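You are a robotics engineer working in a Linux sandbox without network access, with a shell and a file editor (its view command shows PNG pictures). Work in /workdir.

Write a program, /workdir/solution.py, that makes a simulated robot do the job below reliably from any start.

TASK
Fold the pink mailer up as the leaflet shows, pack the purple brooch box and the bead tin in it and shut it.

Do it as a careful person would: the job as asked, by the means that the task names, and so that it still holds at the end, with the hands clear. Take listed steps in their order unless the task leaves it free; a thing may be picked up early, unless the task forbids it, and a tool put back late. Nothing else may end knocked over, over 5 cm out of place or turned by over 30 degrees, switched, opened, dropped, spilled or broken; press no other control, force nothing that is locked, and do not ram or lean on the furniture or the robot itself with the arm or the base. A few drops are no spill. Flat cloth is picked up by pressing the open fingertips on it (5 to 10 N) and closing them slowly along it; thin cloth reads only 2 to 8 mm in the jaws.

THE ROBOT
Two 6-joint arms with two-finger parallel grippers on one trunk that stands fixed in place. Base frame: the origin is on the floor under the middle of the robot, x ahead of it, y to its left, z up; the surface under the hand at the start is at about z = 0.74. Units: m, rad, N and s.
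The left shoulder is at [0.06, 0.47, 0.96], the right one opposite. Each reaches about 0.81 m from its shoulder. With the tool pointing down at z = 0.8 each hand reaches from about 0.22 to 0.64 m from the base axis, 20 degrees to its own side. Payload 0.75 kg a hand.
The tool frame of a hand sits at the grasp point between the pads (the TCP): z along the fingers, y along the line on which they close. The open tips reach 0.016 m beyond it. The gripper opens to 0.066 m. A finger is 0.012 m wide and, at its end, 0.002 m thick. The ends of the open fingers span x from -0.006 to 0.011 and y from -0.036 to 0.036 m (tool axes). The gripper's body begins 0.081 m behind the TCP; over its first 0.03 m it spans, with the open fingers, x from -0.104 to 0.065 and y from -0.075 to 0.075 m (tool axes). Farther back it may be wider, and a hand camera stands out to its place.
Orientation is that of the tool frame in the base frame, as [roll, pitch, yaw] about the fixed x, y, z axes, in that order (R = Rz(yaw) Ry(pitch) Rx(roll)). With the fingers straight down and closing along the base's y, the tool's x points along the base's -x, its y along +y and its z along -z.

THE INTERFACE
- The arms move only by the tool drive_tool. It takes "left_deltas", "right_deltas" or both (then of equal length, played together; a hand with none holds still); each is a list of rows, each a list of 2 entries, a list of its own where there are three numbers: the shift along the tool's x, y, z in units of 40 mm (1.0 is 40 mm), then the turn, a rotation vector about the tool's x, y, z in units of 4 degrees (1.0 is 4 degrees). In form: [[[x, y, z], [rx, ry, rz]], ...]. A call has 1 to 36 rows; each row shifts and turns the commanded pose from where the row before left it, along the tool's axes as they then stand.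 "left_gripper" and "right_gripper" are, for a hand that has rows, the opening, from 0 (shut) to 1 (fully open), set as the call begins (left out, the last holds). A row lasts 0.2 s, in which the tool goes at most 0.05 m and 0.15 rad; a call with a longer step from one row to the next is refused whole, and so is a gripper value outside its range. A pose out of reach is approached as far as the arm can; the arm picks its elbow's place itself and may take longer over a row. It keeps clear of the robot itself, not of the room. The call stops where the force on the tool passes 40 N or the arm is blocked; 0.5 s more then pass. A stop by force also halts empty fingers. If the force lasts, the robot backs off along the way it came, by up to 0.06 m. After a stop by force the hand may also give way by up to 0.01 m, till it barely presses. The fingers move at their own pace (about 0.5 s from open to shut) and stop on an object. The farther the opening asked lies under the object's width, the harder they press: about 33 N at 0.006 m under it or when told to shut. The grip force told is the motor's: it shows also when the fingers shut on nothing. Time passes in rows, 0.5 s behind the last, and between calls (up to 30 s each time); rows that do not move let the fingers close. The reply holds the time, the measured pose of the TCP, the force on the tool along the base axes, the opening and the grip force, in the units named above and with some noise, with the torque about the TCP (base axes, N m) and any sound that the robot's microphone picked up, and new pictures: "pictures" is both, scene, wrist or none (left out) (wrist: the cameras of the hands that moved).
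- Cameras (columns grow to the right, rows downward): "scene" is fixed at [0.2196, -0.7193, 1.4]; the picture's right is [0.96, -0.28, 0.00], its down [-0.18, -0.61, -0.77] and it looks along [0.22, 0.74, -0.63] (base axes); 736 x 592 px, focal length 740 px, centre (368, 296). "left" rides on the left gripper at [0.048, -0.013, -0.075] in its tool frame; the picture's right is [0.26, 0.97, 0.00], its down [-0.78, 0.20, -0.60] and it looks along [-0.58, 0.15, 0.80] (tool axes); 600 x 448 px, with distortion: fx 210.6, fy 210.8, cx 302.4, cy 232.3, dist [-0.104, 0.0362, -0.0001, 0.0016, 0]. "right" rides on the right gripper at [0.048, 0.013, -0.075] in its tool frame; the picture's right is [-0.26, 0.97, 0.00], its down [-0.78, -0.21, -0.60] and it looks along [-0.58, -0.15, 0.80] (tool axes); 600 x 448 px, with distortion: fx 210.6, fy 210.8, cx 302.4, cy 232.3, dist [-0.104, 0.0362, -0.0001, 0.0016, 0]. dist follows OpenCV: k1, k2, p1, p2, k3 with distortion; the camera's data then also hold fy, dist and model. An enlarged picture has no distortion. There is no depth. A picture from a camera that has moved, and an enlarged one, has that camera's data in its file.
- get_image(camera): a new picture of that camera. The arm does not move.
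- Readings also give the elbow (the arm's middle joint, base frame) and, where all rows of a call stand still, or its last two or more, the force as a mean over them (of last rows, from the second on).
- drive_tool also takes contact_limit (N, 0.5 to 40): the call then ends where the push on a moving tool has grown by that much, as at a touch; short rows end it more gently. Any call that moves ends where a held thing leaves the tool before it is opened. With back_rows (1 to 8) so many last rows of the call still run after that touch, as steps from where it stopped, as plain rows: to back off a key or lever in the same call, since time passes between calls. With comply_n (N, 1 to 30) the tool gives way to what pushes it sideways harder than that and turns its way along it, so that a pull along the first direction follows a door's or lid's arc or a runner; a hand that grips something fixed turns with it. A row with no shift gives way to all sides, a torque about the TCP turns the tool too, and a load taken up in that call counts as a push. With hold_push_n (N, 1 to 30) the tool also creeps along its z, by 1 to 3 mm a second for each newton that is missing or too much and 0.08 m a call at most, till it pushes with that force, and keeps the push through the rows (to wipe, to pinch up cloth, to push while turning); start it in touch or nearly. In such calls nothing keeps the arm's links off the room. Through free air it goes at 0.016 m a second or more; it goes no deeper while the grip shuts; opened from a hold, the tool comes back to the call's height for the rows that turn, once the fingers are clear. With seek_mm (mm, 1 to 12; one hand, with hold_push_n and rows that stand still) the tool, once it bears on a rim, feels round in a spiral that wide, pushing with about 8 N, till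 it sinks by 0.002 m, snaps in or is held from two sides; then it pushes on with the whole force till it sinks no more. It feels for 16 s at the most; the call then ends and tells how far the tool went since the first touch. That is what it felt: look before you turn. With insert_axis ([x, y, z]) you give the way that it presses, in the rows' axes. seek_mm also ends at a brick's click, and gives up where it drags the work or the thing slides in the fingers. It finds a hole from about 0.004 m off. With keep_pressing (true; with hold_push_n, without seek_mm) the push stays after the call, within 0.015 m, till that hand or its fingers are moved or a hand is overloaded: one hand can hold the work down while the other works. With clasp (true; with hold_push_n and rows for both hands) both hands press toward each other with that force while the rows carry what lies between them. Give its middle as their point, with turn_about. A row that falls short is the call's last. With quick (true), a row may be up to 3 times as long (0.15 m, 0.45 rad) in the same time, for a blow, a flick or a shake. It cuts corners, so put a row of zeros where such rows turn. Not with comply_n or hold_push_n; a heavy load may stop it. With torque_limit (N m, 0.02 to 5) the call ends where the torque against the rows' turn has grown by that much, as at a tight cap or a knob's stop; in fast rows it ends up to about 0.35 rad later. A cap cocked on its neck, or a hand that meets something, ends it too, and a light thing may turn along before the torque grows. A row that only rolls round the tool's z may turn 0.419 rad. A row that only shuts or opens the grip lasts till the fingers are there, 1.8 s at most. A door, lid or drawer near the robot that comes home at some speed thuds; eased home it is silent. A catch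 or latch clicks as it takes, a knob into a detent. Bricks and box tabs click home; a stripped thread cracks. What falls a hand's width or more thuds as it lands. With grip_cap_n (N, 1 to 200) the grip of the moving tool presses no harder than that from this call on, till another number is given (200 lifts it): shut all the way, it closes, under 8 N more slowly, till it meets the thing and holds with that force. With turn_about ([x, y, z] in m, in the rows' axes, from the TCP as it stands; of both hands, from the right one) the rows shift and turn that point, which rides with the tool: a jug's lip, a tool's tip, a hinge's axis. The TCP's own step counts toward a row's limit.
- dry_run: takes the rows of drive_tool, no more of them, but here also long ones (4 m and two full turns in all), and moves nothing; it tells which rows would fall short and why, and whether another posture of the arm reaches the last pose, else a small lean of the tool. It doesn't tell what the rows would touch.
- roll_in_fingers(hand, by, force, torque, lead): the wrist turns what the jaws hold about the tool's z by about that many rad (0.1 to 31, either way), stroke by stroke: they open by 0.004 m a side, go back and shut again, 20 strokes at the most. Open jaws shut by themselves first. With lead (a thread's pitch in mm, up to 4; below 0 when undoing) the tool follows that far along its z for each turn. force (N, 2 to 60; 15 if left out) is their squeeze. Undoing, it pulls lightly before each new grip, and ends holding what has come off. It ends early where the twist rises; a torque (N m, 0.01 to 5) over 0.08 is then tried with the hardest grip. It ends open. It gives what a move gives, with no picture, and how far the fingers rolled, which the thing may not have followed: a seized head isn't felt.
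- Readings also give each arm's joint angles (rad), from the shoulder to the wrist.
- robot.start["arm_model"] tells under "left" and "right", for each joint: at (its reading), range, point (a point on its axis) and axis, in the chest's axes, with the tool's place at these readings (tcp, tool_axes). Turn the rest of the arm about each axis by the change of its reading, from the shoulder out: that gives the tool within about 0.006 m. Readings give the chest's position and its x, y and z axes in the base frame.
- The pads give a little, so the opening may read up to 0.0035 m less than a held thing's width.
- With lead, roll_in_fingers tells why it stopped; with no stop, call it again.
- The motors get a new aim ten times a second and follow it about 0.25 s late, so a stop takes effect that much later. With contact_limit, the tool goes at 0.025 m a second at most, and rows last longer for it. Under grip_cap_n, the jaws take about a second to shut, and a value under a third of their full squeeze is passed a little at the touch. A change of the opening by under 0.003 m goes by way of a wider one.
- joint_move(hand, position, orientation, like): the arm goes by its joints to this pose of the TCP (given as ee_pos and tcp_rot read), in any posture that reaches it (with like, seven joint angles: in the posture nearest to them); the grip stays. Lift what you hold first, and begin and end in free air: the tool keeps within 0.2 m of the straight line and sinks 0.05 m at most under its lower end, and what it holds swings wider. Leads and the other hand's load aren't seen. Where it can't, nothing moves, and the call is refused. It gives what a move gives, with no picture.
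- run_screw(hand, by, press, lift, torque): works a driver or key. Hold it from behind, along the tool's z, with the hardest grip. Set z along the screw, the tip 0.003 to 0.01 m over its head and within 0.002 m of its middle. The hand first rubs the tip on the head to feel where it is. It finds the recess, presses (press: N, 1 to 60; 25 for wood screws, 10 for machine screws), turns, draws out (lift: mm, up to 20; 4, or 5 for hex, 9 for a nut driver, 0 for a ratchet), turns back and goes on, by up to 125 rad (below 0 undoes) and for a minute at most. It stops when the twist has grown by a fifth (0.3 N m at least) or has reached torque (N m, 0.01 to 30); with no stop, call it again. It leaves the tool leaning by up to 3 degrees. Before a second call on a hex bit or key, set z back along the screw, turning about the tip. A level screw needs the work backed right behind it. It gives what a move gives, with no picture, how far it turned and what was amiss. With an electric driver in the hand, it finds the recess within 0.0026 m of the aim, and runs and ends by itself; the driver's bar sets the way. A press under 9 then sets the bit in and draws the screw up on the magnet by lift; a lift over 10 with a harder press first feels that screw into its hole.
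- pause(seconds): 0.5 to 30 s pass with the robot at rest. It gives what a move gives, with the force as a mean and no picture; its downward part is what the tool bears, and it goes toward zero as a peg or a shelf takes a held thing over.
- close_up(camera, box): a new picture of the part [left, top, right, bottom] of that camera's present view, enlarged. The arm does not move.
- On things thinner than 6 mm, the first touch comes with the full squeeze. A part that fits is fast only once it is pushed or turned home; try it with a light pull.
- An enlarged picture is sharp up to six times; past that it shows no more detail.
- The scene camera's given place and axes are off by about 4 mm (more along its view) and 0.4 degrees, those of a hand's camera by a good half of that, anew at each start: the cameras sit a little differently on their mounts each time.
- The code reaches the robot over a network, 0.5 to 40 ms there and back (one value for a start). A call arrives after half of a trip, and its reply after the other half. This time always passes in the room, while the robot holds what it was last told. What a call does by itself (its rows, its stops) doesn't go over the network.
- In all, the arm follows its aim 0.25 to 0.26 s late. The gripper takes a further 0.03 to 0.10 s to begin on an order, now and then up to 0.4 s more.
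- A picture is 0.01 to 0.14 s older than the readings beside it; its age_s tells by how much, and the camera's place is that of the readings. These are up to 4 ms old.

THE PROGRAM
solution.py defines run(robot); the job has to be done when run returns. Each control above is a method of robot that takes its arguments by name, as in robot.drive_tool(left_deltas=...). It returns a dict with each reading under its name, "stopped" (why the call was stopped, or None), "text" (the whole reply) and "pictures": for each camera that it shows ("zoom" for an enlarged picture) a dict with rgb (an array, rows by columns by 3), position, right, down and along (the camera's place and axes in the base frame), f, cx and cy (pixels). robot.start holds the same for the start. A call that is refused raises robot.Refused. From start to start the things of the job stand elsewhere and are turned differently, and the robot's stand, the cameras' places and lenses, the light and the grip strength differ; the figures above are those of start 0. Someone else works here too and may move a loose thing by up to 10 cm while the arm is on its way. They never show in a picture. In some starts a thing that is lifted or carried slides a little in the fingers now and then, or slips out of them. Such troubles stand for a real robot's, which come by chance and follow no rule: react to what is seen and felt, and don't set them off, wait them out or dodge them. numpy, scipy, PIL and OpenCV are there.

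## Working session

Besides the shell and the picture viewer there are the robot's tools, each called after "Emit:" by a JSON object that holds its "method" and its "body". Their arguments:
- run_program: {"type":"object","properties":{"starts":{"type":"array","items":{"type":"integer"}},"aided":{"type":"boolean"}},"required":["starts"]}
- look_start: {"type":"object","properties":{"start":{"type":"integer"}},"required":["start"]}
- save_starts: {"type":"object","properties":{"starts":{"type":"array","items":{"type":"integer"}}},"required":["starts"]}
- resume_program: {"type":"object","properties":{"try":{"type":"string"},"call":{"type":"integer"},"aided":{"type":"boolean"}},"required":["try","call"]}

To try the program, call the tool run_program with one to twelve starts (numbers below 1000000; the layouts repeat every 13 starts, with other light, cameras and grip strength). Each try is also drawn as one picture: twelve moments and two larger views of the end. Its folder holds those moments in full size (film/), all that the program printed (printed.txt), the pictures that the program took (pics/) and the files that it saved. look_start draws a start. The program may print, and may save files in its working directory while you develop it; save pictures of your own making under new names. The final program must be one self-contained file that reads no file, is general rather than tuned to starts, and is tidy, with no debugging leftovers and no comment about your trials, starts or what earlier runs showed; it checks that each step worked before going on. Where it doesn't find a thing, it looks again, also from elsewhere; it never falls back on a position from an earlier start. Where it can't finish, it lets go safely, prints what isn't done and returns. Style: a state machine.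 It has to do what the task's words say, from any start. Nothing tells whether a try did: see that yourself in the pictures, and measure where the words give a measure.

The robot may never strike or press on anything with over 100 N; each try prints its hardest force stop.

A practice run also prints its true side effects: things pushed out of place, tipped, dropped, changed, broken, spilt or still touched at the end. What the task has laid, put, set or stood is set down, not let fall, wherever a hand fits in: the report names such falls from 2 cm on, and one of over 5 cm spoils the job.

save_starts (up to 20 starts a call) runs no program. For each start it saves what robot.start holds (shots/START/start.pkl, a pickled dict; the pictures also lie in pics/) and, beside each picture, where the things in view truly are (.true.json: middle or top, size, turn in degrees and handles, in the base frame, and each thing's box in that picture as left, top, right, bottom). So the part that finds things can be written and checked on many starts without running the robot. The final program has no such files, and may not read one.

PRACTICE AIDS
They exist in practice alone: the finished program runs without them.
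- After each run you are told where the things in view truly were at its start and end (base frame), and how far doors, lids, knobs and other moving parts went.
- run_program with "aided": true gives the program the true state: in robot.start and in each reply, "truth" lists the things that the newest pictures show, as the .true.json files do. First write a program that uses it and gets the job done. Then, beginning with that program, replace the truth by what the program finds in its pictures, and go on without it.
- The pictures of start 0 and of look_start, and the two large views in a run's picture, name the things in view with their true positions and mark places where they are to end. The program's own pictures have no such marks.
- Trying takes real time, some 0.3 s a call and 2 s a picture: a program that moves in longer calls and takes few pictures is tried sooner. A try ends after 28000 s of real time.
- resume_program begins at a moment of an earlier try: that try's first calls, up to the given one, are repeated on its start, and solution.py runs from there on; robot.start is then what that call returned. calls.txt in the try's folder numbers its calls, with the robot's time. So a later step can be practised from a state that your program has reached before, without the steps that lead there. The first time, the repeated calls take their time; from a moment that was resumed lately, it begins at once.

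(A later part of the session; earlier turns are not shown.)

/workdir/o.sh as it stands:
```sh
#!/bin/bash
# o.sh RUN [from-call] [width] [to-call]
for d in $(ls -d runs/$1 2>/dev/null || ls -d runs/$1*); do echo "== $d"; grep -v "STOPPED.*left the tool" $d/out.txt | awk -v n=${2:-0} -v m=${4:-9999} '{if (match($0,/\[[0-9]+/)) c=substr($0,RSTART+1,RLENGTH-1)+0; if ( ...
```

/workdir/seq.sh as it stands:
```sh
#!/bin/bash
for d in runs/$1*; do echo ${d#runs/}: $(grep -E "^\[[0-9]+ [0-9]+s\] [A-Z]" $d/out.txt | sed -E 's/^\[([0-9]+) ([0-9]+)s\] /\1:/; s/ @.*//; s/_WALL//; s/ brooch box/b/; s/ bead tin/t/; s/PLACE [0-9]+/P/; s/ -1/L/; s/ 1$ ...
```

```bash
cd /workdir; ./seq.sh 078; for d in runs/078_*; do echo "== $d"; grep -E "edge|  arc|\] arc" $d/out.txt | sed -E 's/\[[0-9]+ [0-9]+s\] //; s/ (riw|rwt|liw|lwt)=-?[01]\b//g; s/ w[0-9]+//g' | cut -c1-150 | head -24; done 2>&1 | head -120
```

```text
078_start0: 0:SURVEY 40:CLEARb 56:CLEARt 73:CLEARt 89:P 107:BACK 168:FRONT 213:FRONT 258:EARSL 284:P 302:EARSL 321:EARSR 347:FLAPL 380:FLAPL 413:P 431:FLAPL 464:P 482:FLAPL 515:P 533:FLAPL halted
078_start1: 0:SURVEY 40:CLEARt 56:P 74:BACK 135:FRONT 180:EARSL 206:P 224:EARSL 243:EARSR 269:FLAPL 302:P 320:FLAPL 353:P 371:FLAPL 404:P 422:FLAPL 445:FLAPL halted
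078_start11: 0:SURVEY 40:CLEARb 56:CLEARt 72:BACK 111:BACK 172:FRONT 217:EARSL 243:EARSR 269:FLAPL 302:SIDEL 346:FLAPR 379:SIDER 421:P 434:WINGS 449:WINGL 471:WINGR 493:TUCK 514:PACKb 533:PACKt 552:SHUT 592:P 605:P 618:P 632:SIDER 645:P 658:P 671:P 684:SIDER 697:P 710:P 723:P 736:SIDER 749:P 762:P 775:P 788:SIDER halted
078_start15: 0:SURVEY 40:CLEARb 56:CLEARt 73:CLEARt 89:P 107:BACK 146:BACK 185:BACK 224:P 242:BACK 281:BACK halted
078_start16: 0:SURVEY 40:CLEARb 56:CLEARt 72:P 90:BACK 135:BACK 168:P 186:BACK 235:FRONT 280:FRONT 325:P 343:FRONT 388:P 406:FRONT 451:FRONT halted
078_start18: 0:SURVEY 40:CLEARb 56:CLEARt 72:P 90:BACK 151:FRONT 196:EARSL 222:P 240:EARSL 259:EARSR 285:FLAPL 318:FLAPL 351:FLAPL 384:FLAPL 417:SIDEL 461:FLAPR 494:SIDER 536:P 549:WINGS 564:WINGL 586:WINGR 608:TUCK 629:PACKb 648:PACKt 667:SHUT 711:DONE [711 1209s] DONE
078_start20: 0:SURVEY 40:CLEARt 56:P 74:BACK 135:FRONT 180:FRONT 225:EARSL 251:P 269:EARSL 288:EARSR 314:FLAPL 347:FLAPL 380:P 398:FLAPL 431:FLAPL 454:FLAPL halted
078_start22: 0:SURVEY 40:CLEARt 56:P 74:BACK 135:FRONT 180:EARSL 206:EARSR 232:FLAPL 265:FLAPL 298:P 316:FLAPL 349:FLAPL 382:SIDEL 427:FLAPR 460:SIDER 502:P 515:WINGS 530:WINGL 552:WINGR 574:TUCK 595:PACKb 614:PACKt 633:SHUT 673:DONE [673 1111s] DONE
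078_start23: 0:SURVEY 40:CLEARt 56:P 74:BACK 135:FRONT 180:FRONT 225:EARSL 251:EARSR 277:FLAPL 310:FLAPL 343:P 361:FLAPL 394:FLAPL 427:FLAPL halted
078_start25: 0:SURVEY 40:CLEARb 56:CLEARt 72:P 90:BACK 151:FRONT 196:EARSL 222:EARSR 248:FLAPL 281:P 299:FLAPL 332:P 350:FLAPL 383:P 401:FLAPL 434:P 452:FLAPL halted
078_start4: 0:SURVEY 40:CLEARb 56:CLEARt 72:P 90:BACK 151:FRONT 196:EARSL 222:P 240:EARSL 259:EARSR 285:FLAPL 318:FLAPL 351:P 369:FLAPL 402:SIDEL 452:FLAPR 485:FLAPR 518:P 531:FLAPR 564:FLAPR 597:FLAPR halted
078_start8: 0:SURVEY 40:CLEARb 56:CLEARt 72:P 90:P 108:BACK 147:BACK 186:BACK 225:P 243:BACK 282:BACK halted
== runs/078_start0
 edge -3.5 dM[-2 3 -1] |l [-104 203 8] e[2.5 4.5 1.8] |r [63 200 4] e[3.4 1.5 -0.7]
 arc -15.4 dM[-2 -0 -1] llw=6 |l [-60 174 38] e[34.8 -24.2 -2.7] |r [58 196 4] e[-1.6 -2.4 -0.3]
 edge -1.4 dM[-2 1 0] |l [36 -88 7] e[0.4 0.4 1.6] |r [86 12 5] e[0.4 -1.8 0.4]
 arc -16.2 dM[-1 5 -3] |l [13 -26 47] e[-23.1 43.8 -3.9] |r [86 12 5] e[0.1 -2.1 0.3]
 edge -2.5 dM[-1 2 -0] |l [36 -87 7] e[0.3 1.4 1.5] |r [87 13 5] e[1.4 -1.3 0.3]
 arc -3.9 dM[-1 4 -1] fw=43 |l [35 -72 44] e[-1.3 -2.5 -6.8] |r [87 12 5] e[1.4 -1.6 0.2]
 edge -9.0 dM[7 0 -1] |l [-185 -4 9] e[8 -0.1 2.7] |r [19 -10 2] e[-4.7 -3.6 0.1]
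 arc -12.1 dM[11 -0 -1] |l [-151 -17 53] e[22 -12.8 -0.5] |r [17 -13 2] e[-7.3 -7 -0.1]
 edge -26.8 dM[26 -3 1] |l [-167 -15 10] e[25.6 -11.3 3.5] |r [9 -22 2] e[-14.8 -15.9 -0 ]
 arc -12.4 dM[27 -3 1] |l [-151 -17 53] e[22.1 -12.9 -0.6] |r [9 -22 1] e[-15.1 -16.5 -0.4]
 edge -9.5 dM[8 1 -1] |l [-185 -3 9] e[8.5 0.8 2.7] |r [18 -9 2] e[-5.9 -3.4 -0 ]
 arc -11.9 dM[11 -1 -1] |l [-153 -15 53] e[20 -11.1 -0.4] |r [16 -12 1] e[-8.5 -6.4 -0.1]
 edge -19.7 dM[18 -3 0] |l [-174 -9 11] e[18.5 -5.1 4.2] |r [12 -18 2] e[-12.2 -12.3 0.2]
 arc -11.0 dM[18 -3 0] |l [-153 -15 54] e[19.7 -10.6 0.4] |r [12 -18 2] e[-12.3 -12.4 -0 ]
== runs/078_start1
 edge -1.6 dM[-0 -1 -1] |l [-106 201 7] e[0.6 2.8 0.5] |r [62 199 5] e[2.1 1 -0.2]
 arc -0.8 dM[-0 -1 -1] llw=30 |l [-99 201 34] e[-4.2 2.6 -7.5] |r [62 199 5] e[2.1 0.9 -0.1]
 edge 2.0 dM[2 -0 -0] |l [39 -92 9] e[2.8 -3 1.1] |r [89 12 5] e[3.2 -1.5 -0.7]
 arc -0.3 dM[2 5 -4] fw=28 |l [32 -82 35] e[-4.2 -12 -17 ] |r [90 12 5] e[3.5 -1.8 -0.7]
 edge -29.0 dM[30 -4 1] |l [-165 -16 9] e[27.8 -11.6 2.2] |r [13 -25 4] e[-10.8 -18.9 -0.3]
 arc -14.6 dM[30 -4 1] |l [-151 -16 51] e[21.7 -11.6 -3.3] |r [14 -23 3] e[-9.8 -16.9 -0.9]
 edge -26.5 dM[26 -4 1] |l [-168 -13 11] e[25.3 -9.5 4.7] |r [9 -26 3] e[-14.9 -20.4 0.1]
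 arc -14.0 dM[26 -4 1] |l [-154 -15 50] e[19 -10.6 -3.9] |r [9 -26 3] e[-14.5 -19.9 -0.4]
 edge -28.0 dM[29 -3 1] |l [-166 -14 11] e[26.8 -10.4 4.3] |r [10 -27 3] e[-13.6 -20.9 0.1]
 arc -13.1 dM[29 -3 1] |l [-154 -15 51] e[19.1 -11.1 -3 ] |r [11 -27 3] e[-12.9 -21.4 -0.2]
== runs/078_start11
 edge -4.2 dM[-4 3 -1] |l [-103 200 9] e[3.1 1.7 2.6] |r [61 201 5] e[0.9 3.1 -0.1]
 arc -13.1 dM[-6 0 -1] |l [-69 181 42] e[26 -17.3 1 ] |r [57 198 5] e[-2.6 0.3 -0.3]
 edge -2.5 dM[-1 1 1] |l [-105 198 7] e[1.5 0 0.1] |r [59 198 5] e[-1.4 0.4 -0.3]
 arc -2.6 dM[-1 2 1] llw=32 |l [-97 198 34] e[-2 0.1 -6.9] |r [59 198 5] e[-1.3 0.4 -0.2]
 edge 1.0 dM[-1 2 -0] |l [37 -91 7] e[0.6 -2 0.6] |r [85 15 5] e[-0.7 0.6 -0.1]
 arc -3.1 dM[-1 6 -3] fw=8 |l [32 -76 39] e[-4.2 -6.7 -11.9] |r [86 14 5] e[-0.4 0.5 -0.1]
 edge -2.5 dM[-2 0 1] |l [-192 -3 7] e[1.5 0.7 0.5] |r [21 -9 3] e[-3.4 -2.6 0.2]
 arc -5.3 dM[-1 1 -0] liw=21 lwt=27 |l [-168 -5 52] e[4.7 -0.8 -2.3] |r [19 -9 3] e[-5.1 -3.4 -0 ]
 edge -3.0 dM[-4 1 1] lwt=78 |l [-26 -3 1] e[-2.3 2.6 -0.3] |r [191 -1 9] e[-2 2.8 2.5]
 arc -3.0 dM[-6 -1 1] lwt=78 riw=28 rwt=16 |l [-24 -5 1] e[0.2 0.8 -0.5] |r [173 -3 50] e[0.2 1.1 -3.8]
== runs/078_start15
 edge -2.3 dM[-1 -0 0] |l [-105 199 8] e[1.3 0.9 0.8] |r [59 199 5] e[-1.2 0.8 -0.5]
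 arc -16.6 dM[-1 -0 0] |l [-65 177 37] e[30.4 -21.3 -4.2] |r [59 198 5] e[-1.4 0.4 -0.3]
 edge -2.2 dM[-0 0 0] |l [-105 199 7] e[1.2 1.1 0.8] |r [59 199 5] e[-0.6 0.8 -0.2]
 arc -14.9 dM[-0 -3 0] |l [-64 175 38] e[31.1 -23 -2.6] |r [56 196 5] e[-3.6 -1.8 -0.3]
 edge -2.4 dM[-0 1 -0] |l [-105 201 7] e[1.4 3.1 0.6] |r [59 199 5] e[-1 1.1 0.3]
 arc -17.2 dM[3 -3 1] |l [-65 176 36] e[30.2 -21.5 -5 ] |r [54 194 5] e[-6.2 -4.1 0.1]
 edge -2.9 dM[0 -0 -0] |l [-104 199 8] e[1.9 1.1 1.7] |r [60 198 5] e[-0.3 0.2 -0 ]
 arc -15.8 dM[1 -3 -0] llw=3 |l [-67 175 35] e[27.9 -22.9 -5.3] |r [56 195 5] e[-4.3 -2.7 -0.2]
== runs/078_start16
 edge -2.8 dM[-2 2 -1] |l [-105 198 3] e[1.8 -0.2 0.2] |r [61 200 5] e[1.2 1.8 -0.1]
 arc -17.8 dM[-1 2 -1] llw=8 |l [-73 180 33] e[22.2 -17.8 -3.9] |r [61 200 5] e[0.8 1.5 -0.3]
 edge 2.2 dM[-1 2 0] |l [38 -92 3] e[1.9 -3.2 0.5] |r [86 13 5] e[0.5 -1.3 -0.2]
 arc -19.0 dM[-2 8 -4] |l [13 -30 43] e[-23.3 40.1 -4.7] |r [86 12 5] e[0.1 -2.4 -0.3]
 edge 1.6 dM[-1 2 -0] |l [37 -91 4] e[1.5 -2.6 0.6] |r [86 12 5] e[0.3 -2.4 -0.2]
 arc -18.9 dM[-1 5 -2] |l [12 -32 43] e[-24.3 38.2 -5.3] |r [87 11 5] e[0.7 -2.6 -0.2]
 edge 1.4 dM[-2 3 1] |l [36 -91 3] e[-0.4 -2.4 0 ] |r [86 6 5] e[-0.2 -7.7 -0.7]
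 arc -18.5 dM[-3 6 -1] |l [12 -33 43] e[-23.8 36.3 -4.8] |r [85 4 4] e[-1 -9.9 -0.8]
 edge 2.2 dM[-0 2 0] |l [35 -92 3] e[-0.7 -3.2 0.1] |r [87 13 5] e[0.9 -0.8 -0.4]
 arc -18.3 dM[-0 4 -1] |l [13 -33 44] e[-22.7 36.8 -3.9] |r [87 13 5] e[1.1 -1.3 -0.4]
== runs/078_start18
 edge -4.0 dM[-3 2 -1] llw=3 |l [-103 201 10] e[2.9 3.5 3.6] |r [61 201 5] e[1.3 2.9 -0.2]
 arc -15.0 dM[-2 1 -1] llw=5 |l [-65 173 36] e[30.3 -24.6 -4.5] |r [61 201 5] e[1.1 2.7 -0.2]
 edge 0.6 dM[-1 2 1] |l [36 -90 8] e[-0.5 -1.6 1.1] |r [87 17 5] e[0.7 2.5 -0.5]
 arc -0.8 dM[-2 6 -2] fw=33 |l [30 -79 39] e[-5.7 -9 -12.7] |r [87 15 5] e[0.5 0.7 -0.7]
 edge -2.4 dM[-1 0 0] |l [-192 -2 8] e[1.4 1.8 0.8] |r [21 -8 4] e[-3 -1.6 -0.1]
 arc -12.0 dM[1 -1 0] |l [-154 -18 52] e[19.1 -13.8 -2.2] |r [19 -9 3] e[-4.7 -2.7 -0.4]
 edge -4.2 dM[1 1 -0] |l [-190 -2 8] e[3.2 2.3 0.7] |r [21 -8 4] e[-3 -1.5 0.1]
 arc -12.0 dM[3 -0 -0] |l [-153 -17 52] e[19.9 -13 -1.9] |r [20 -9 3] e[-4.4 -2.7 -0.2]
 edge -1.7 dM[-2 2 0] |l [-192 -2 8] e[0.7 2.5 1 ] |r [22 -7 4] e[-2.3 -1.2 0.2]
 arc -13.3 dM[-3 1 0] |l [-155 -16 50] e[18.3 -12 -3.6] |r [20 -8 3] e[-4 -1.5 -0.2]
 edge -1.0 dM[-3 1 0] |l [-193 -1 8] e[-0.1 3 1 ] |r [22 -8 3] e[-1.8 -1.6 -0.2]
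 arc -0.4 dM[-2 0 0] liw=31 lwt=20 |l [-172 -2 55] e[1.2 2 1.3] |r [20 -8 3] e[-3.5 -2 -0.1]
 edge -0.7 dM[-1 0 1] lwt=79 |l [-25 -5 2] e[-0.6 1.1 -0.6] |r [193 -3 8] e[0.3 0.7 0.6]
 arc -0.0 dM[-1 0 1] lwt=79 riw=38 rwt=14 |l [-25 -5 2] e[-0.7 1.1 -0.5] |r [171 -3 56] e[-1.6 1 1.6]
== runs/078_start20
 edge -1.1 dM[-4 3 -1] llw=5 |l [-106 203 11] e[0.1 5.1 5.1] |r [63 201 4] e[2.5 2.8 -0.5]
 arc -15.6 dM[-4 0 -1] llw=8 |l [-75 183 35] e[19.4 -14.7 -4.8] |r [61 200 4] e[0.5 1.6 -0.4]
 edge -2.5 dM[-0 1 -0] |l [36 -87 9] e[-0.2 1.4 1.1] |r [88 13 5] e[2.1 -1.2 -0 ]
 arc -14.7 dM[-1 6 -3] fw=5 |l [9 -31 46] e[-27.3 39.1 -6.4] |r [88 12 5] e[1.6 -1.5 -0.1]
 edge -3.3 dM[-1 1 0] |l [35 -86 8] e[-0.8 2.3 0.9] |r [87 13 5] e[0.7 -1.5 -0.1]
 arc -6.0 dM[-1 4 -2] fw=46 |l [31 -68 45] e[-4.8 1.8 -7.1] |r [87 12 5] e[0.6 -1.8 -0.3]
 edge -5.2 dM[5 1 0] |l [-189 -4 7] e[4.2 -0.4 1.3] |r [20 -9 2] e[-3.5 -3.3 -0 ]
 arc -13.3 dM[9 -1 0] |l [-155 -18 50] e[17.7 -13.6 -3.7] |r [18 -12 2] e[-5.7 -5.8 0.1]
 edge -2.1 dM[2 1 -0] |l [-192 -2 7] e[1 1.6 1.2] |r [23 -7 2] e[-0.9 -1.1 0.1]
 arc -13.2 dM[8 -2 -0] |l [-156 -16 49] e[16.9 -12.3 -3.7] |r [17 -12 2] e[-6.8 -6.2 -0.2]
 edge -2.3 dM[2 0 -0] |l [-192 -2 8] e[1.2 1.6 1.9] |r [22 -8 2] e[-2.1 -2.5 -0 ]
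 arc -12.5 dM[6 -1 -0] |l [-157 -16 50] e[15.7 -11.7 -3.4] |r [18 -11 2] e[-6.1 -5.1 -0.2]
== runs/078_start22
 edge -2.9 dM[-0 0 -1] |l [-104 199 7] e[1.9 1.4 0.5] |r [61 200 5] e[1.3 2 -0.3]
 arc -14.7 dM[-1 0 -1] llw=8 |l [-66 178 39] e[28.7 -20.5 -1.6] |r [61 200 5] e[0.7 1.8 -0.3]
 edge 0.0 dM[1 1 -0] |l [38 -90 8] e[1.9 -1.1 0.5] |r [86 14 5] e[-0.2 -0.1 -0.7]
 arc -2.6 dM[1 6 -4] fw=31 |l [31 -78 37] e[-5.1 -8.4 -14.8] |r [86 13 5] e[0.4 -0.6 -0.9]
 edge -5.9 dM[4 -1 -1] |l [-188 -4 7] e[4.8 -0.5 1 ] |r [23 -8 4] e[-1.1 -2.2 0 ]
 arc -11.6 dM[7 -3 -0] |l [-152 -17 53] e[20.7 -13.2 -0.4] |r [20 -10 3] e[-3.6 -4.5 -0.4]
 edge -13.9 dM[13 -4 0] |l [-180 -8 8] e[12.8 -3.7 1.1] |r [18 -12 4] e[-6.5 -6 0.3]
 arc -13.1 dM[23 -7 0] |l [-152 -16 52] e[21.1 -12.2 -2 ] |r [12 -21 3] e[-11.7 -15.1 -0.2]
 edge -4.3 dM[2 -1 -1] |l [-190 -4 7] e[3.2 0.4 0.8] |r [23 -6 4] e[-1.4 0 -0.2]
 arc -12.2 dM[2 -2 -1] |l [-155 -14 52] e[17.9 -10.1 -1.9] |r [20 -7 4] e[-3.7 -1.4 -0.2]
 edge -8.9 dM[3 -1 -0] |l [-185 -7 8] e[7.8 -3 1.2] |r [23 -5 3] e[-1 1 -0.1]
 arc -9.6 dM[3 -2 -0] liw=16 low=7 lwt=29 |l [-162 -10 51] e[11.3 -6.3 -2.9] |r [21 -7 3] e[-3.1 -0.6 -0.3]
 edge -1.9 dM[-1 -1 -0] liw=101 lwt=78 |l [-23 -6 2] e[1.4 -0 -0.2] |r [192 0 8] e[-0.9 4 1 ]
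 arc -2.0 dM[-5 -2 -0] liw=101 lwt=78 riw=24 rwt=25 |l [-20 -8 2] e[3.9 -2.4 -0.3] |r [169 -3 56] e[-4.3 1.5 1.1]
== runs/078_start23
 edge -0.9 dM[-2 3 0] |l [-106 201 8] e[-0.2 3.1 0.8] |r [63 200 5] e[3 2.2 -0.6]
 arc -0.0 dM[-2 3 0] llw=30 |l [-100 201 34] e[-5.1 3.2 -7.3] |r [63 200 5] e[2.9 2.2 -0.3]
 edge 1.0 dM[-0 2 0] |l [37 -91 9] e[1 -2 0.7] |r [86 12 5] e[0.2 -2 -0.2]
 arc -12.1 dM[-1 7 -3] fw=5 |l [9 -24 49] e[-26.6 45.6 -4.5] |r [86 11 5] e[-0.1 -3.1 -0 ]
 edge -0.7 dM[-1 2 0] |l [37 -89 9] e[0.6 -0.4 0.4] |r [86 7 5] e[0.3 -6.6 -0.7]
 arc -3.7 dM[-1 3 0] fw=50 |l [35 -68 48] e[-1.2 1.3 -5.4] |r [86 5 5] e[-0.5 -8.5 -0.8]
 edge -2.0 dM[0 1 -0] |l [-192 -1 8] e[1 3.4 0.8] |r [24 -6 3] e[0.2 -0.3 0.2]
 arc -15.1 dM[6 -0 1] |l [-150 -16 51] e[22.8 -12.4 -3.6] |r [21 -10 3] e[-2.9 -3.9 -0.2]
 edge -1.8 dM[1 1 -0] |l [-192 -0 8] e[0.8 3.6 1.2] |r [24 -6 3] e[0.1 -0.4 -0.1]
 arc -14.7 dM[5 -0 -0] |l [-151 -17 51] e[22 -12.6 -3.6] |r [21 -9 3] e[-3.1 -3.2 -0.3]
 edge -2.5 dM[2 1 0] |l [-192 -0 8] e[1.5 3.6 1.3] |r [24 -7 3] e[0.1 -1.3 0.3]
 arc -11.5 dM[5 -0 0] |l [-155 -13 53] e[18 -8.6 -1.2] |r [22 -9 3] e[-2.4 -2.9 -0.4]
 edge -3.8 dM[2 1 -0] |l [-190 0 8] e[2.7 4.1 1.1] |r [23 -7 3] e[-0.8 -1.1 0.4]
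 arc -11.4 dM[5 -0 1] |l [-154 -14 53] e[18.6 -9.9 -1.2] |r [21 -9 3] e[-3.2 -3.3 0.1]
== runs/078_start25
 edge -1.2 dM[-0 0 -0] |l [-106 199 7] e[0.1 0.6 0.9] |r [63 199 4] e[3.1 1.4 -0.6]
 arc -13.7 dM[-1 0 -0] llw=8 |l [-78 183 36] e[17.3 -14.8 -4 ] |r [61 199 4] e[1.3 1.1 -0.3]
 edge -1.5 dM[1 1 -0] |l [35 -88 10] e[-0.6 0.4 0.6] |r [88 14 5] e[1.6 -0.2 -0.1]
 arc -12.1 dM[0 5 -3] fw=8 |l [13 -36 50] e[-23.2 33.2 -3.6] |r [88 13 5] e[1.6 -0.7 -0.2]
```

```bash
cd /workdir; ./o.sh 078_start11 550 210 620; ./o.sh 078_start18 665 200; ./o.sh 078_start22 631 200; ./o.sh 078_start16 88 200 236; for s in 0 1 4 18 20 22 23 11 25; do grep -A2 -m1 "EARS -1" runs/078_start$s/out.txt | tail -1 | cut -c1-170;  done
```

```text
== runs/078_start11
 [552 924s] look [386 10 -93] q93 err[-0.6 -0.2 0.6]
 [552 924s] packed brooch box [-34 6 3] 0.64
 [552 924s] packed bead tin [28 -6 3] 0.59
[552 924s] SHUT @45:30
 [559 943s] 82 1.3 dM[-2 -12 -0] bw=87 l=12 liw=102 lwt=77 rlw=92 rwt=78 tf=63 |l [-104 -14 51] e[-9.8 8 -13.1] w0 |r [15 28 169] e[-4.8 -7.1 -2.5] w66
 [561 945s] 70 1.8 dM[-2 -12 -0] bw=91 l=16 liw=102 lwt=77 rlw=92 rwt=78 tf=78 |l [-104 -22 47] e[-9.2 0.2 -17.1] w0 |r [16 10 161] e[-4.4 -2.9 0.8] w61
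 [563 947s] 58 2.4 dM[-2 -12 -0] bw=91 l=28 liw=102 lwt=77 rlw=92 rwt=78 tf=89 |l [-103 -28 45] e[-8.3 -5.9 -19 ] w0 |r [15 -9 148] e[-5.4 -3.1 3.8] w58
 [565 949s] 48 2.0 dM[-1 10 5] bw=91 l=45 liw=102 lwt=77 riw=102 rlw=92 rwt=78 tf=82 |l [-101 -31 45] e[-6.2 -8.5 -19.2] w0 |r [19 -15 126] e[-1.4 2 -1.6] w54
 [567 951s] 41 1.1 dM[-3 23 7] bw=91 l=56 liw=102 lwt=77 rlw=92 rwt=78 tf=68 |l [-101 -32 45] e[-6 -9.7 -19.2] w0 |r [20 -17 116] e[0.3 4.9 0.6] w48
 [569 952s] 37 0.4 dM[-3 28 8] bw=91 l=62 liw=102 lwt=77 rlw=92 rwt=78 tf=67 |l [-102 -32 45] e[-7.3 -9.7 -20 ] w0 |r [20 -20 104] e[0.1 3.7 -3.7] w46
 [571 954s] 34 0.1 dM[-4 30 8] bw=91 l=65 liw=102 lwt=77 rlw=92 rwt=78 tf=64 |l [-103 -30 45] e[-8.6 -7.5 -19.9] w0 |r [20 -23 99] e[0.3 2.1 -3.7] w44
 [573 955s] 26 -0.4 dM[-5 31 8] bw=91 l=71 liw=102 lwt=77 rlw=92 rwt=78 tf=63 |l [-103 -29 45] e[-8.5 -7.3 -19.8] w0 |r [20 -27 87] e[0.1 2.6 -3.4] w44
 [575 956s] 20 -1.1 dM[-5 31 8] bw=91 l=75 liw=102 lwt=77 rlw=92 rwt=78 tf=59 |l [-104 -27 44] e[-9.3 -5.2 -20.2] w0 |r [20 -31 77] e[0.2 3.8 -3.6] w48
 [577 959s] turned dM[-4 29 8] bw=91 l=81 liw=102 lwt=77 rlw=92 rwt=78 |l [-103 -24 46] e[-8.6 -2 -18.7] w0 |r [20 -39 82] e[0.1 1.4 -5.4] w48
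 [579 961s] down dM[-3 28 8] bw=91 l=88 liw=102 lwt=77 rlw=92 rwt=78 tf=-2 |l [-103 -24 46] e[-8.6 -1.5 -18.6] w0 |r [20 -40 69] e[0.4 3.4 1.6] w48
 [582 971s] free dM[-3 25 8] bw=91 l=64 liw=102 lwt=77 rlw=92 rwt=78 tf=8 |l [-103 -22 46] e[-8.2 -0.2 -18.4] w0 |r [20 -43 126] e[-0.3 -0.1 -3.9] w48
 [592 981s] look [413 4 -83] q99 err[-1.5 0.3 0.8] bw=91 l=53 tf=11 llw=111(90!)
[592 981s] PLACE 380 @46:58
 [605 1002s] look [297 -106 -39] q4/11/99 err[1.3 1.6 -0 ] tf=1 llw=114(89!) rwt=57(77!) riw=60(102!)
[605 1002s] PLACE 418 @47:33
!! Trying to bring the mailer into reach: the left hand cannot reach its place.
 [618 1024s] look [298 -105 -39] q98 err[1.4 1.1 0 ] llw=90 rwt=53(77!) riw=59(102!)
[618 1024s] PLACE 418 @47:56
 [619]>> left hand out of reach, approached as far as the arm can: row 14 (row 14: the arm would meet the other arm; short by 0.023 m and 0.0 rad)
!! Trying to bring the mailer into reach: a pose is out of reach.
!! While drawing back: the left hand cannot reach its place.
!! While drawing back: the left hand cannot reach its place.
== runs/078_start18
 [667 1147s] look [380 2 -91] q100 err[-0.3 0.4 0.6]
 [667 1147s] packed brooch box [-34 4 3] 0.65
 [667 1147s] packed bead tin [32 -12 3] 0.59
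[667 1147s] SHUT @51:06
 [674 1166s] 82 0.9 dM[-0 0 1] bw=91 l=11 lwt=78 rlw=92 rwt=75 tf=54 |l [-94 -20 64] e[1 1.6 -0.4] w0 |r [19 30 172] e[-1.2 -5.1 0.6] w66
 [676 1168s] 70 1.3 dM[-0 0 1] bw=91 l=20 lwt=78 rlw=92 rwt=75 tf=67 |l [-93 -20 64] e[1.1 1.6 -0.4] w0 |r [20 11 162] e[-0.2 -2.2 2.1] w61
 [678 1170s] 58 1.7 dM[-0 0 1] bw=91 l=32 lwt=78 rlw=92 rwt=75 tf=75 |l [-94 -20 64] e[0.7 1.5 -0.5] w0 |r [19 -8 148] e[-0.6 -2.3 3.4] w58
 [680 1171s] 48 2.2 dM[-0 0 1] bw=91 l=42 lwt=78 riw=104 rlw=92 rwt=75 tf=87 |l [-94 -20 64] e[0.2 1.6 -0.4] w0 |r [19 -20 131] e[-1.4 -2.6 3.2] w54
 [682 1173s] 41 2.6 dM[-1 1 1] bw=91 l=49 lwt=78 riw=104 rlw=92 rwt=75 tf=98 |l [-95 -21 64] e[-0.3 1.5 -0.3] w0 |r [18 -24 118] e[-1.9 -2.2 3.4] w49
 [684 1174s] 37 3.1 dM[-1 1 1] bw=91 l=53 lwt=78 rlw=92 rwt=75 tf=104 |l [-95 -21 64] e[-0.3 1.4 -0.3] w0 |r [18 -27 111] e[-2 -3 2.9] w47
 [687 1178s] 34 2.1 dM[-1 1 2] bw=91 l=52 lwt=78 riw=104 rlw=92 rwt=75 tf=120 |l [-94 -21 64] e[0.4 1.2 -0.6] w0 |r [22 -19 102] e[2.4 5.4 -0.5] w45
 [689 1179s] 26 1.0 dM[-1 1 2] bw=91 l=60 lwt=78 rlw=92 rwt=75 tf=121 |l [-94 -21 64] e[0.6 1.1 -0.5] w0 |r [23 -23 90] e[2.8 6.4 0.3] w45
 [691 1181s] 20 -0.1 dM[-1 1 2] bw=91 l=67 lwt=78 rlw=92 rwt=75 tf=115 |l [-94 -21 64] e[0.4 1.1 -0.5] w0 |r [23 -28 80] e[3.4 6 -0.4] w49
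 [694 1185s] turned dM[-1 2 2] bw=91 l=75 lwt=78 rlw=92 rwt=75 tf=97 |l [-94 -21 64] e[0.7 1.5 -0.4] w0 |r [23 -39 87] e[3.1 1.3 -0.2] w48
 [696 1188s] down dM[-1 2 2] bw=91 l=91 lwt=78 rlw=92 rwt=75 tf=88 |l [-94 -20 64] e[0.5 1.6 -0.5] w0 |r [23 -41 65] e[3.3 1.8 -1.9] w47
 [699 1197s] free dM[-1 2 2] bw=91 l=91 lwt=78 rlw=92 rwt=75 tf=88 |l [-94 -20 64] e[0.6 1.6 -0.5] w0 |r [22 -42 130] e[1.6 1.5 -0.4] w48
 [711 1209s] look [382 3 -90] q95 err[-0 -0 0.8] bw=90 l=112(91!) tf=90
[711 1209s] DONE
== runs/078_start22
 [633 1054s] look [381 7 -92] q98 err[0.8 -0.9 -0.5]
 [633 1054s] packed brooch box [-34 -5 3] 0.48
 [633 1054s] packed bead tin [30 -9 3] 0.76
[633 1054s] SHUT @48:21
 [640 1073s] 82 0.4 dM[2 -1 -1] bw=88 l=15 liw=101 lwt=78 rwt=78 |l [-94 -23 64] e[1 -1.4 -0.5] w0
 [642 1075s] 70 0.9 dM[2 -1 -1] bw=91 l=21 liw=101 lwt=78 rwt=78 tf=64 |l [-94 -23 64] e[0.7 -1.5 -0.4] w0 |r [18 10 162] e[-2 -2.7 1.6] w61
 [644 1077s] 58 1.3 dM[2 -1 -1] bw=91 l=33 liw=101 lwt=78 rwt=78 tf=72 |l [-94 -23 64] e[0.7 -1.3 -0.4] w0 |r [17 -8 147] e[-2.6 -2.4 2.6] w58
 [646 1079s] 48 1.9 dM[2 -1 -1] bw=91 l=44 liw=101 lwt=78 rwt=78 tf=81 |l [-94 -23 64] e[0.2 -1.3 -0.4] w0 |r [16 -21 131] e[-3.5 -3.6 3.6] w54
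 [648 1080s] 41 2.6 dM[2 0 -1] bw=91 l=50 liw=101 lwt=78 rwt=78 tf=94 |l [-95 -23 64] e[-0.5 -1.5 -0.2] w0 |r [16 -25 119] e[-3.7 -3.5 3.9] w49
 [650 1082s] 37 3.2 dM[2 0 -1] bw=91 l=55 liw=101 lwt=78 rwt=78 tf=103 |l [-95 -24 64] e[-0.5 -1.5 -0.2] w0 |r [16 -27 109] e[-3.5 -3.4 1.3] w47
 [652 1083s] 34 3.4 dM[1 0 -1] bw=91 l=57 liw=101 lwt=78 rwt=78 tf=112 |l [-95 -24 64] e[-0.6 -1.5 -0.2] w0 |r [16 -26 105] e[-3.8 -0.9 2 ] w44
 [654 1084s] 26 3.3 dM[1 0 0] bw=91 l=65 liw=101 lwt=78 rwt=78 tf=113 |l [-95 -24 64] e[-0.6 -1.6 -0.3] w0 |r [18 -29 90] e[-1.7 0.3 0.2] w44
 [656 1086s] 20 2.2 dM[1 0 0] bw=91 l=66 liw=101 lwt=78 rwt=78 tf=115 |l [-95 -24 64] e[-0.6 -1.7 -0.3] w0 |r [22 -28 81] e[1.9 6.3 1 ] w46
 [658 1089s] turned dM[1 0 0] bw=91 l=73 liw=101 lwt=78 rwt=78 tf=98 |l [-94 -23 64] e[0.6 -1.3 -0.4] w0 |r [22 -35 89] e[2.3 5.3 1.4] w48
 [660 1091s] down dM[1 1 0] bw=91 l=91 liw=101 lwt=78 rwt=78 tf=88 |l [-94 -23 64] e[0.7 -1.2 -0.4] w0 |r [24 -41 65] e[4.4 2.4 -1.9] w48
 [663 1101s] free dM[1 1 0] bw=91 l=91 liw=101 lwt=78 rwt=78 tf=88 |l [-94 -23 64] e[0.8 -0.8 -0.4] w0 |r [19 -45 132] e[-1 -2.2 1.8] w48
 [673 1111s] look [383 7 -91] q100 err[1.4 -0.5 -0.1] bw=90 l=111(91!) tf=90
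[673 1111s] DONE
== runs/078_start16
 [90 150s] look [299 12 -87] q95 err[-0.5 0.2 0.4]
[90 150s] BACK_WALL @27:37
 [99 170s] edge -2.8 dM[-2 2 -1] liw=0 |l [-105 198 3] e[1.8 -0.2 0.2] w66 |r [61 200 5] e[1.2 1.8 -0.1] w0
 [102 172s] arc -17.8 dM[-1 2 -1] liw=0 llw=8 |l [-73 180 33] e[22.2 -17.8 -3.9] w66 |r [61 200 5] e[0.8 1.5 -0.3] w0
 [114 191s] gripped dM[-0 4 -3] liw=0 llw=34 |l [-105 203 17] e[-3.6 5.5 5 ] w2 |r [63 199 29] e[3 0.7 -0.9] w0
 [119]>> right hand out of reach, approached as far as the arm can: row 2 (row 2: the arm would meet the robot's body; short by 0.008 m and 0.017 rad)
!! Trying to raise the back wall: a pose is out of reach.
 [135 219s] look [300 4 -89] q93 err[-0.2 0.8 -0.3] llw=24
[135 219s] BACK_WALL @28:56
 [147 246s] gripped dM[1 3 -2] liw=0 llw=35 |l [-105 205 16] e[-4.1 6.6 4 ] w2 |r [64 200 30] e[3.7 2.1 0 ] w0
 [152]>> right hand out of reach, approached as far as the arm can: row 3 (row 3: the arm would meet the robot's body; short by 0.007 m and 0.017 rad)
!! Trying to raise the back wall: a pose is out of reach.
 [168 274s] look [298 -8 -90] q94 err[-0.4 0.6 0.5]
[168 274s] PLACE 306 @30:07
 [177 294s] slid dM[-0 1 1] |l [-197 -0 -1] e[-1.1 -1.2 -2.6] w0 |r [194 5 3] e[-0.1 3.6 -0.2] w0
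 [186 305s] look [307 -1 -90] q93 err[-0.8 0.4 0.2]
[186 305s] BACK_WALL @30:55
 [198 332s] gripped dM[0 2 -2] liw=0 llw=35 |l [-105 204 16] e[-4.3 6.3 3.8] w2 |r [62 199 32] e[2.2 0.7 2.2] w0
 [207 346s] free dM[8 -4 -3] bw=96 liw=0 llw=9 |l [-107 37 135] e[-2.5 4.1 1.6] w2 |r [-11 -36 11] e[-0.5 -0.4 -1.1] w0
 [210 352s] over dM[17 -4 -4] bw=137 liw=0 llw=-9 |l [-103 -38 94] e[0.9 -3.8 -1.7] w4 |r [209 -51 103] e[-1.2 -0.3 1.1] w0
 [213 357s] top dM[17 -4 -4] bw=142 liw=0 llw=-10 |l [-104 -45 84] e[0.4 -0.5 2.8] w4 |r [31 25 28] e[0.9 9.5 6.2] w0
 [221 365s] top dM[18 -11 -6] bw=150 l=-10 lbe=-36 liw=-0 llw=-11 rbe=-36 |l [-103 -50 81] e[1 -4.7 0.2] w3 |r [32 14 23] e[2.4 -1.3 1.5] w0
 [235 388s] look [423 -6 -89] q94 err[-1.2 0.9 0.3] bw=84 llw=-0 lbe=-16 rbe=-15
[235 388s] FRONT_WALL @32:43
 [272 441s] top dM[18 23 -14] fw=98 lbe=81 lfe=21 liw=0 lwt=2 rwt=0 |l [-93 -12 18] e[-28.8 20.5 -3.9] w0 |r [36 -4 3] e[16.1 16 0.2] w0
 [194 325s] top dM[25 22 -17] fw=94 lbe=84 lfe=28 |l [-92 -11 16] e[-27.7 20.1 -6.1] w0 |r [38 -7 3] e[18.2 13.5 -0.7] w0
 [210 350s] top dM[18 22 -14] fw=98 lbe=82 lfe=21 liw=-0 lwt=1 |l [-94 -14 17] e[-30 18.7 -4.8] w0 |r [35 -6 3] e[14.6 14.2 -0.5] w0
 [210 367s] top dM[17 22 -15] fw=95 lbe=82 lfe=26 liw=0 lwt=1 |l [-93 -15 15] e[-29.2 16.9 -7.2] w0 |r [34 -3 4] e[13.5 17 -0.5] w0
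 [239 396s] top dM[17 21 -13] fw=97 lbe=81 lfe=22 |l [-96 -14 16] e[-31.9 18.3 -5.9] w0 |r [34 -6 3] e[13.8 14.1 -0.5] w0
 [194 326s] top dM[4 1 -2] fw=81 lbe=81 lfe=139 |l [-66 -31 21] e[-1.9 1.5 -0.8] w0 |r [23 -19 4] e[3.3 0.6 -0.6] w0
 [239 394s] top dM[4 6 -3] fw=85 lbe=84 lfe=139 liw=0 lwt=0 rwt=0 |l [-65 -25 22] e[-1.2 5.8 0.1] w0 |r [24 -18 4] e[4.4 2.2 0.1] w0
 [231 382s] top dM[4 8 -4] fw=80 lbe=82 lfe=140 liw=0 lwt=0 |l [-68 -27 23] e[-4.3 5.4 1.4] w0 |r [24 -15 4] e[4.3 5 -0.4] w0
 [210 352s] top dM[6 8 -5] fw=77 lbe=81 lfe=148 liw=0 |l [-68 -30 21] e[-4.1 2 -0.9] w0 |r [26 -15 3] e[6.3 5 -0.2] w0
```

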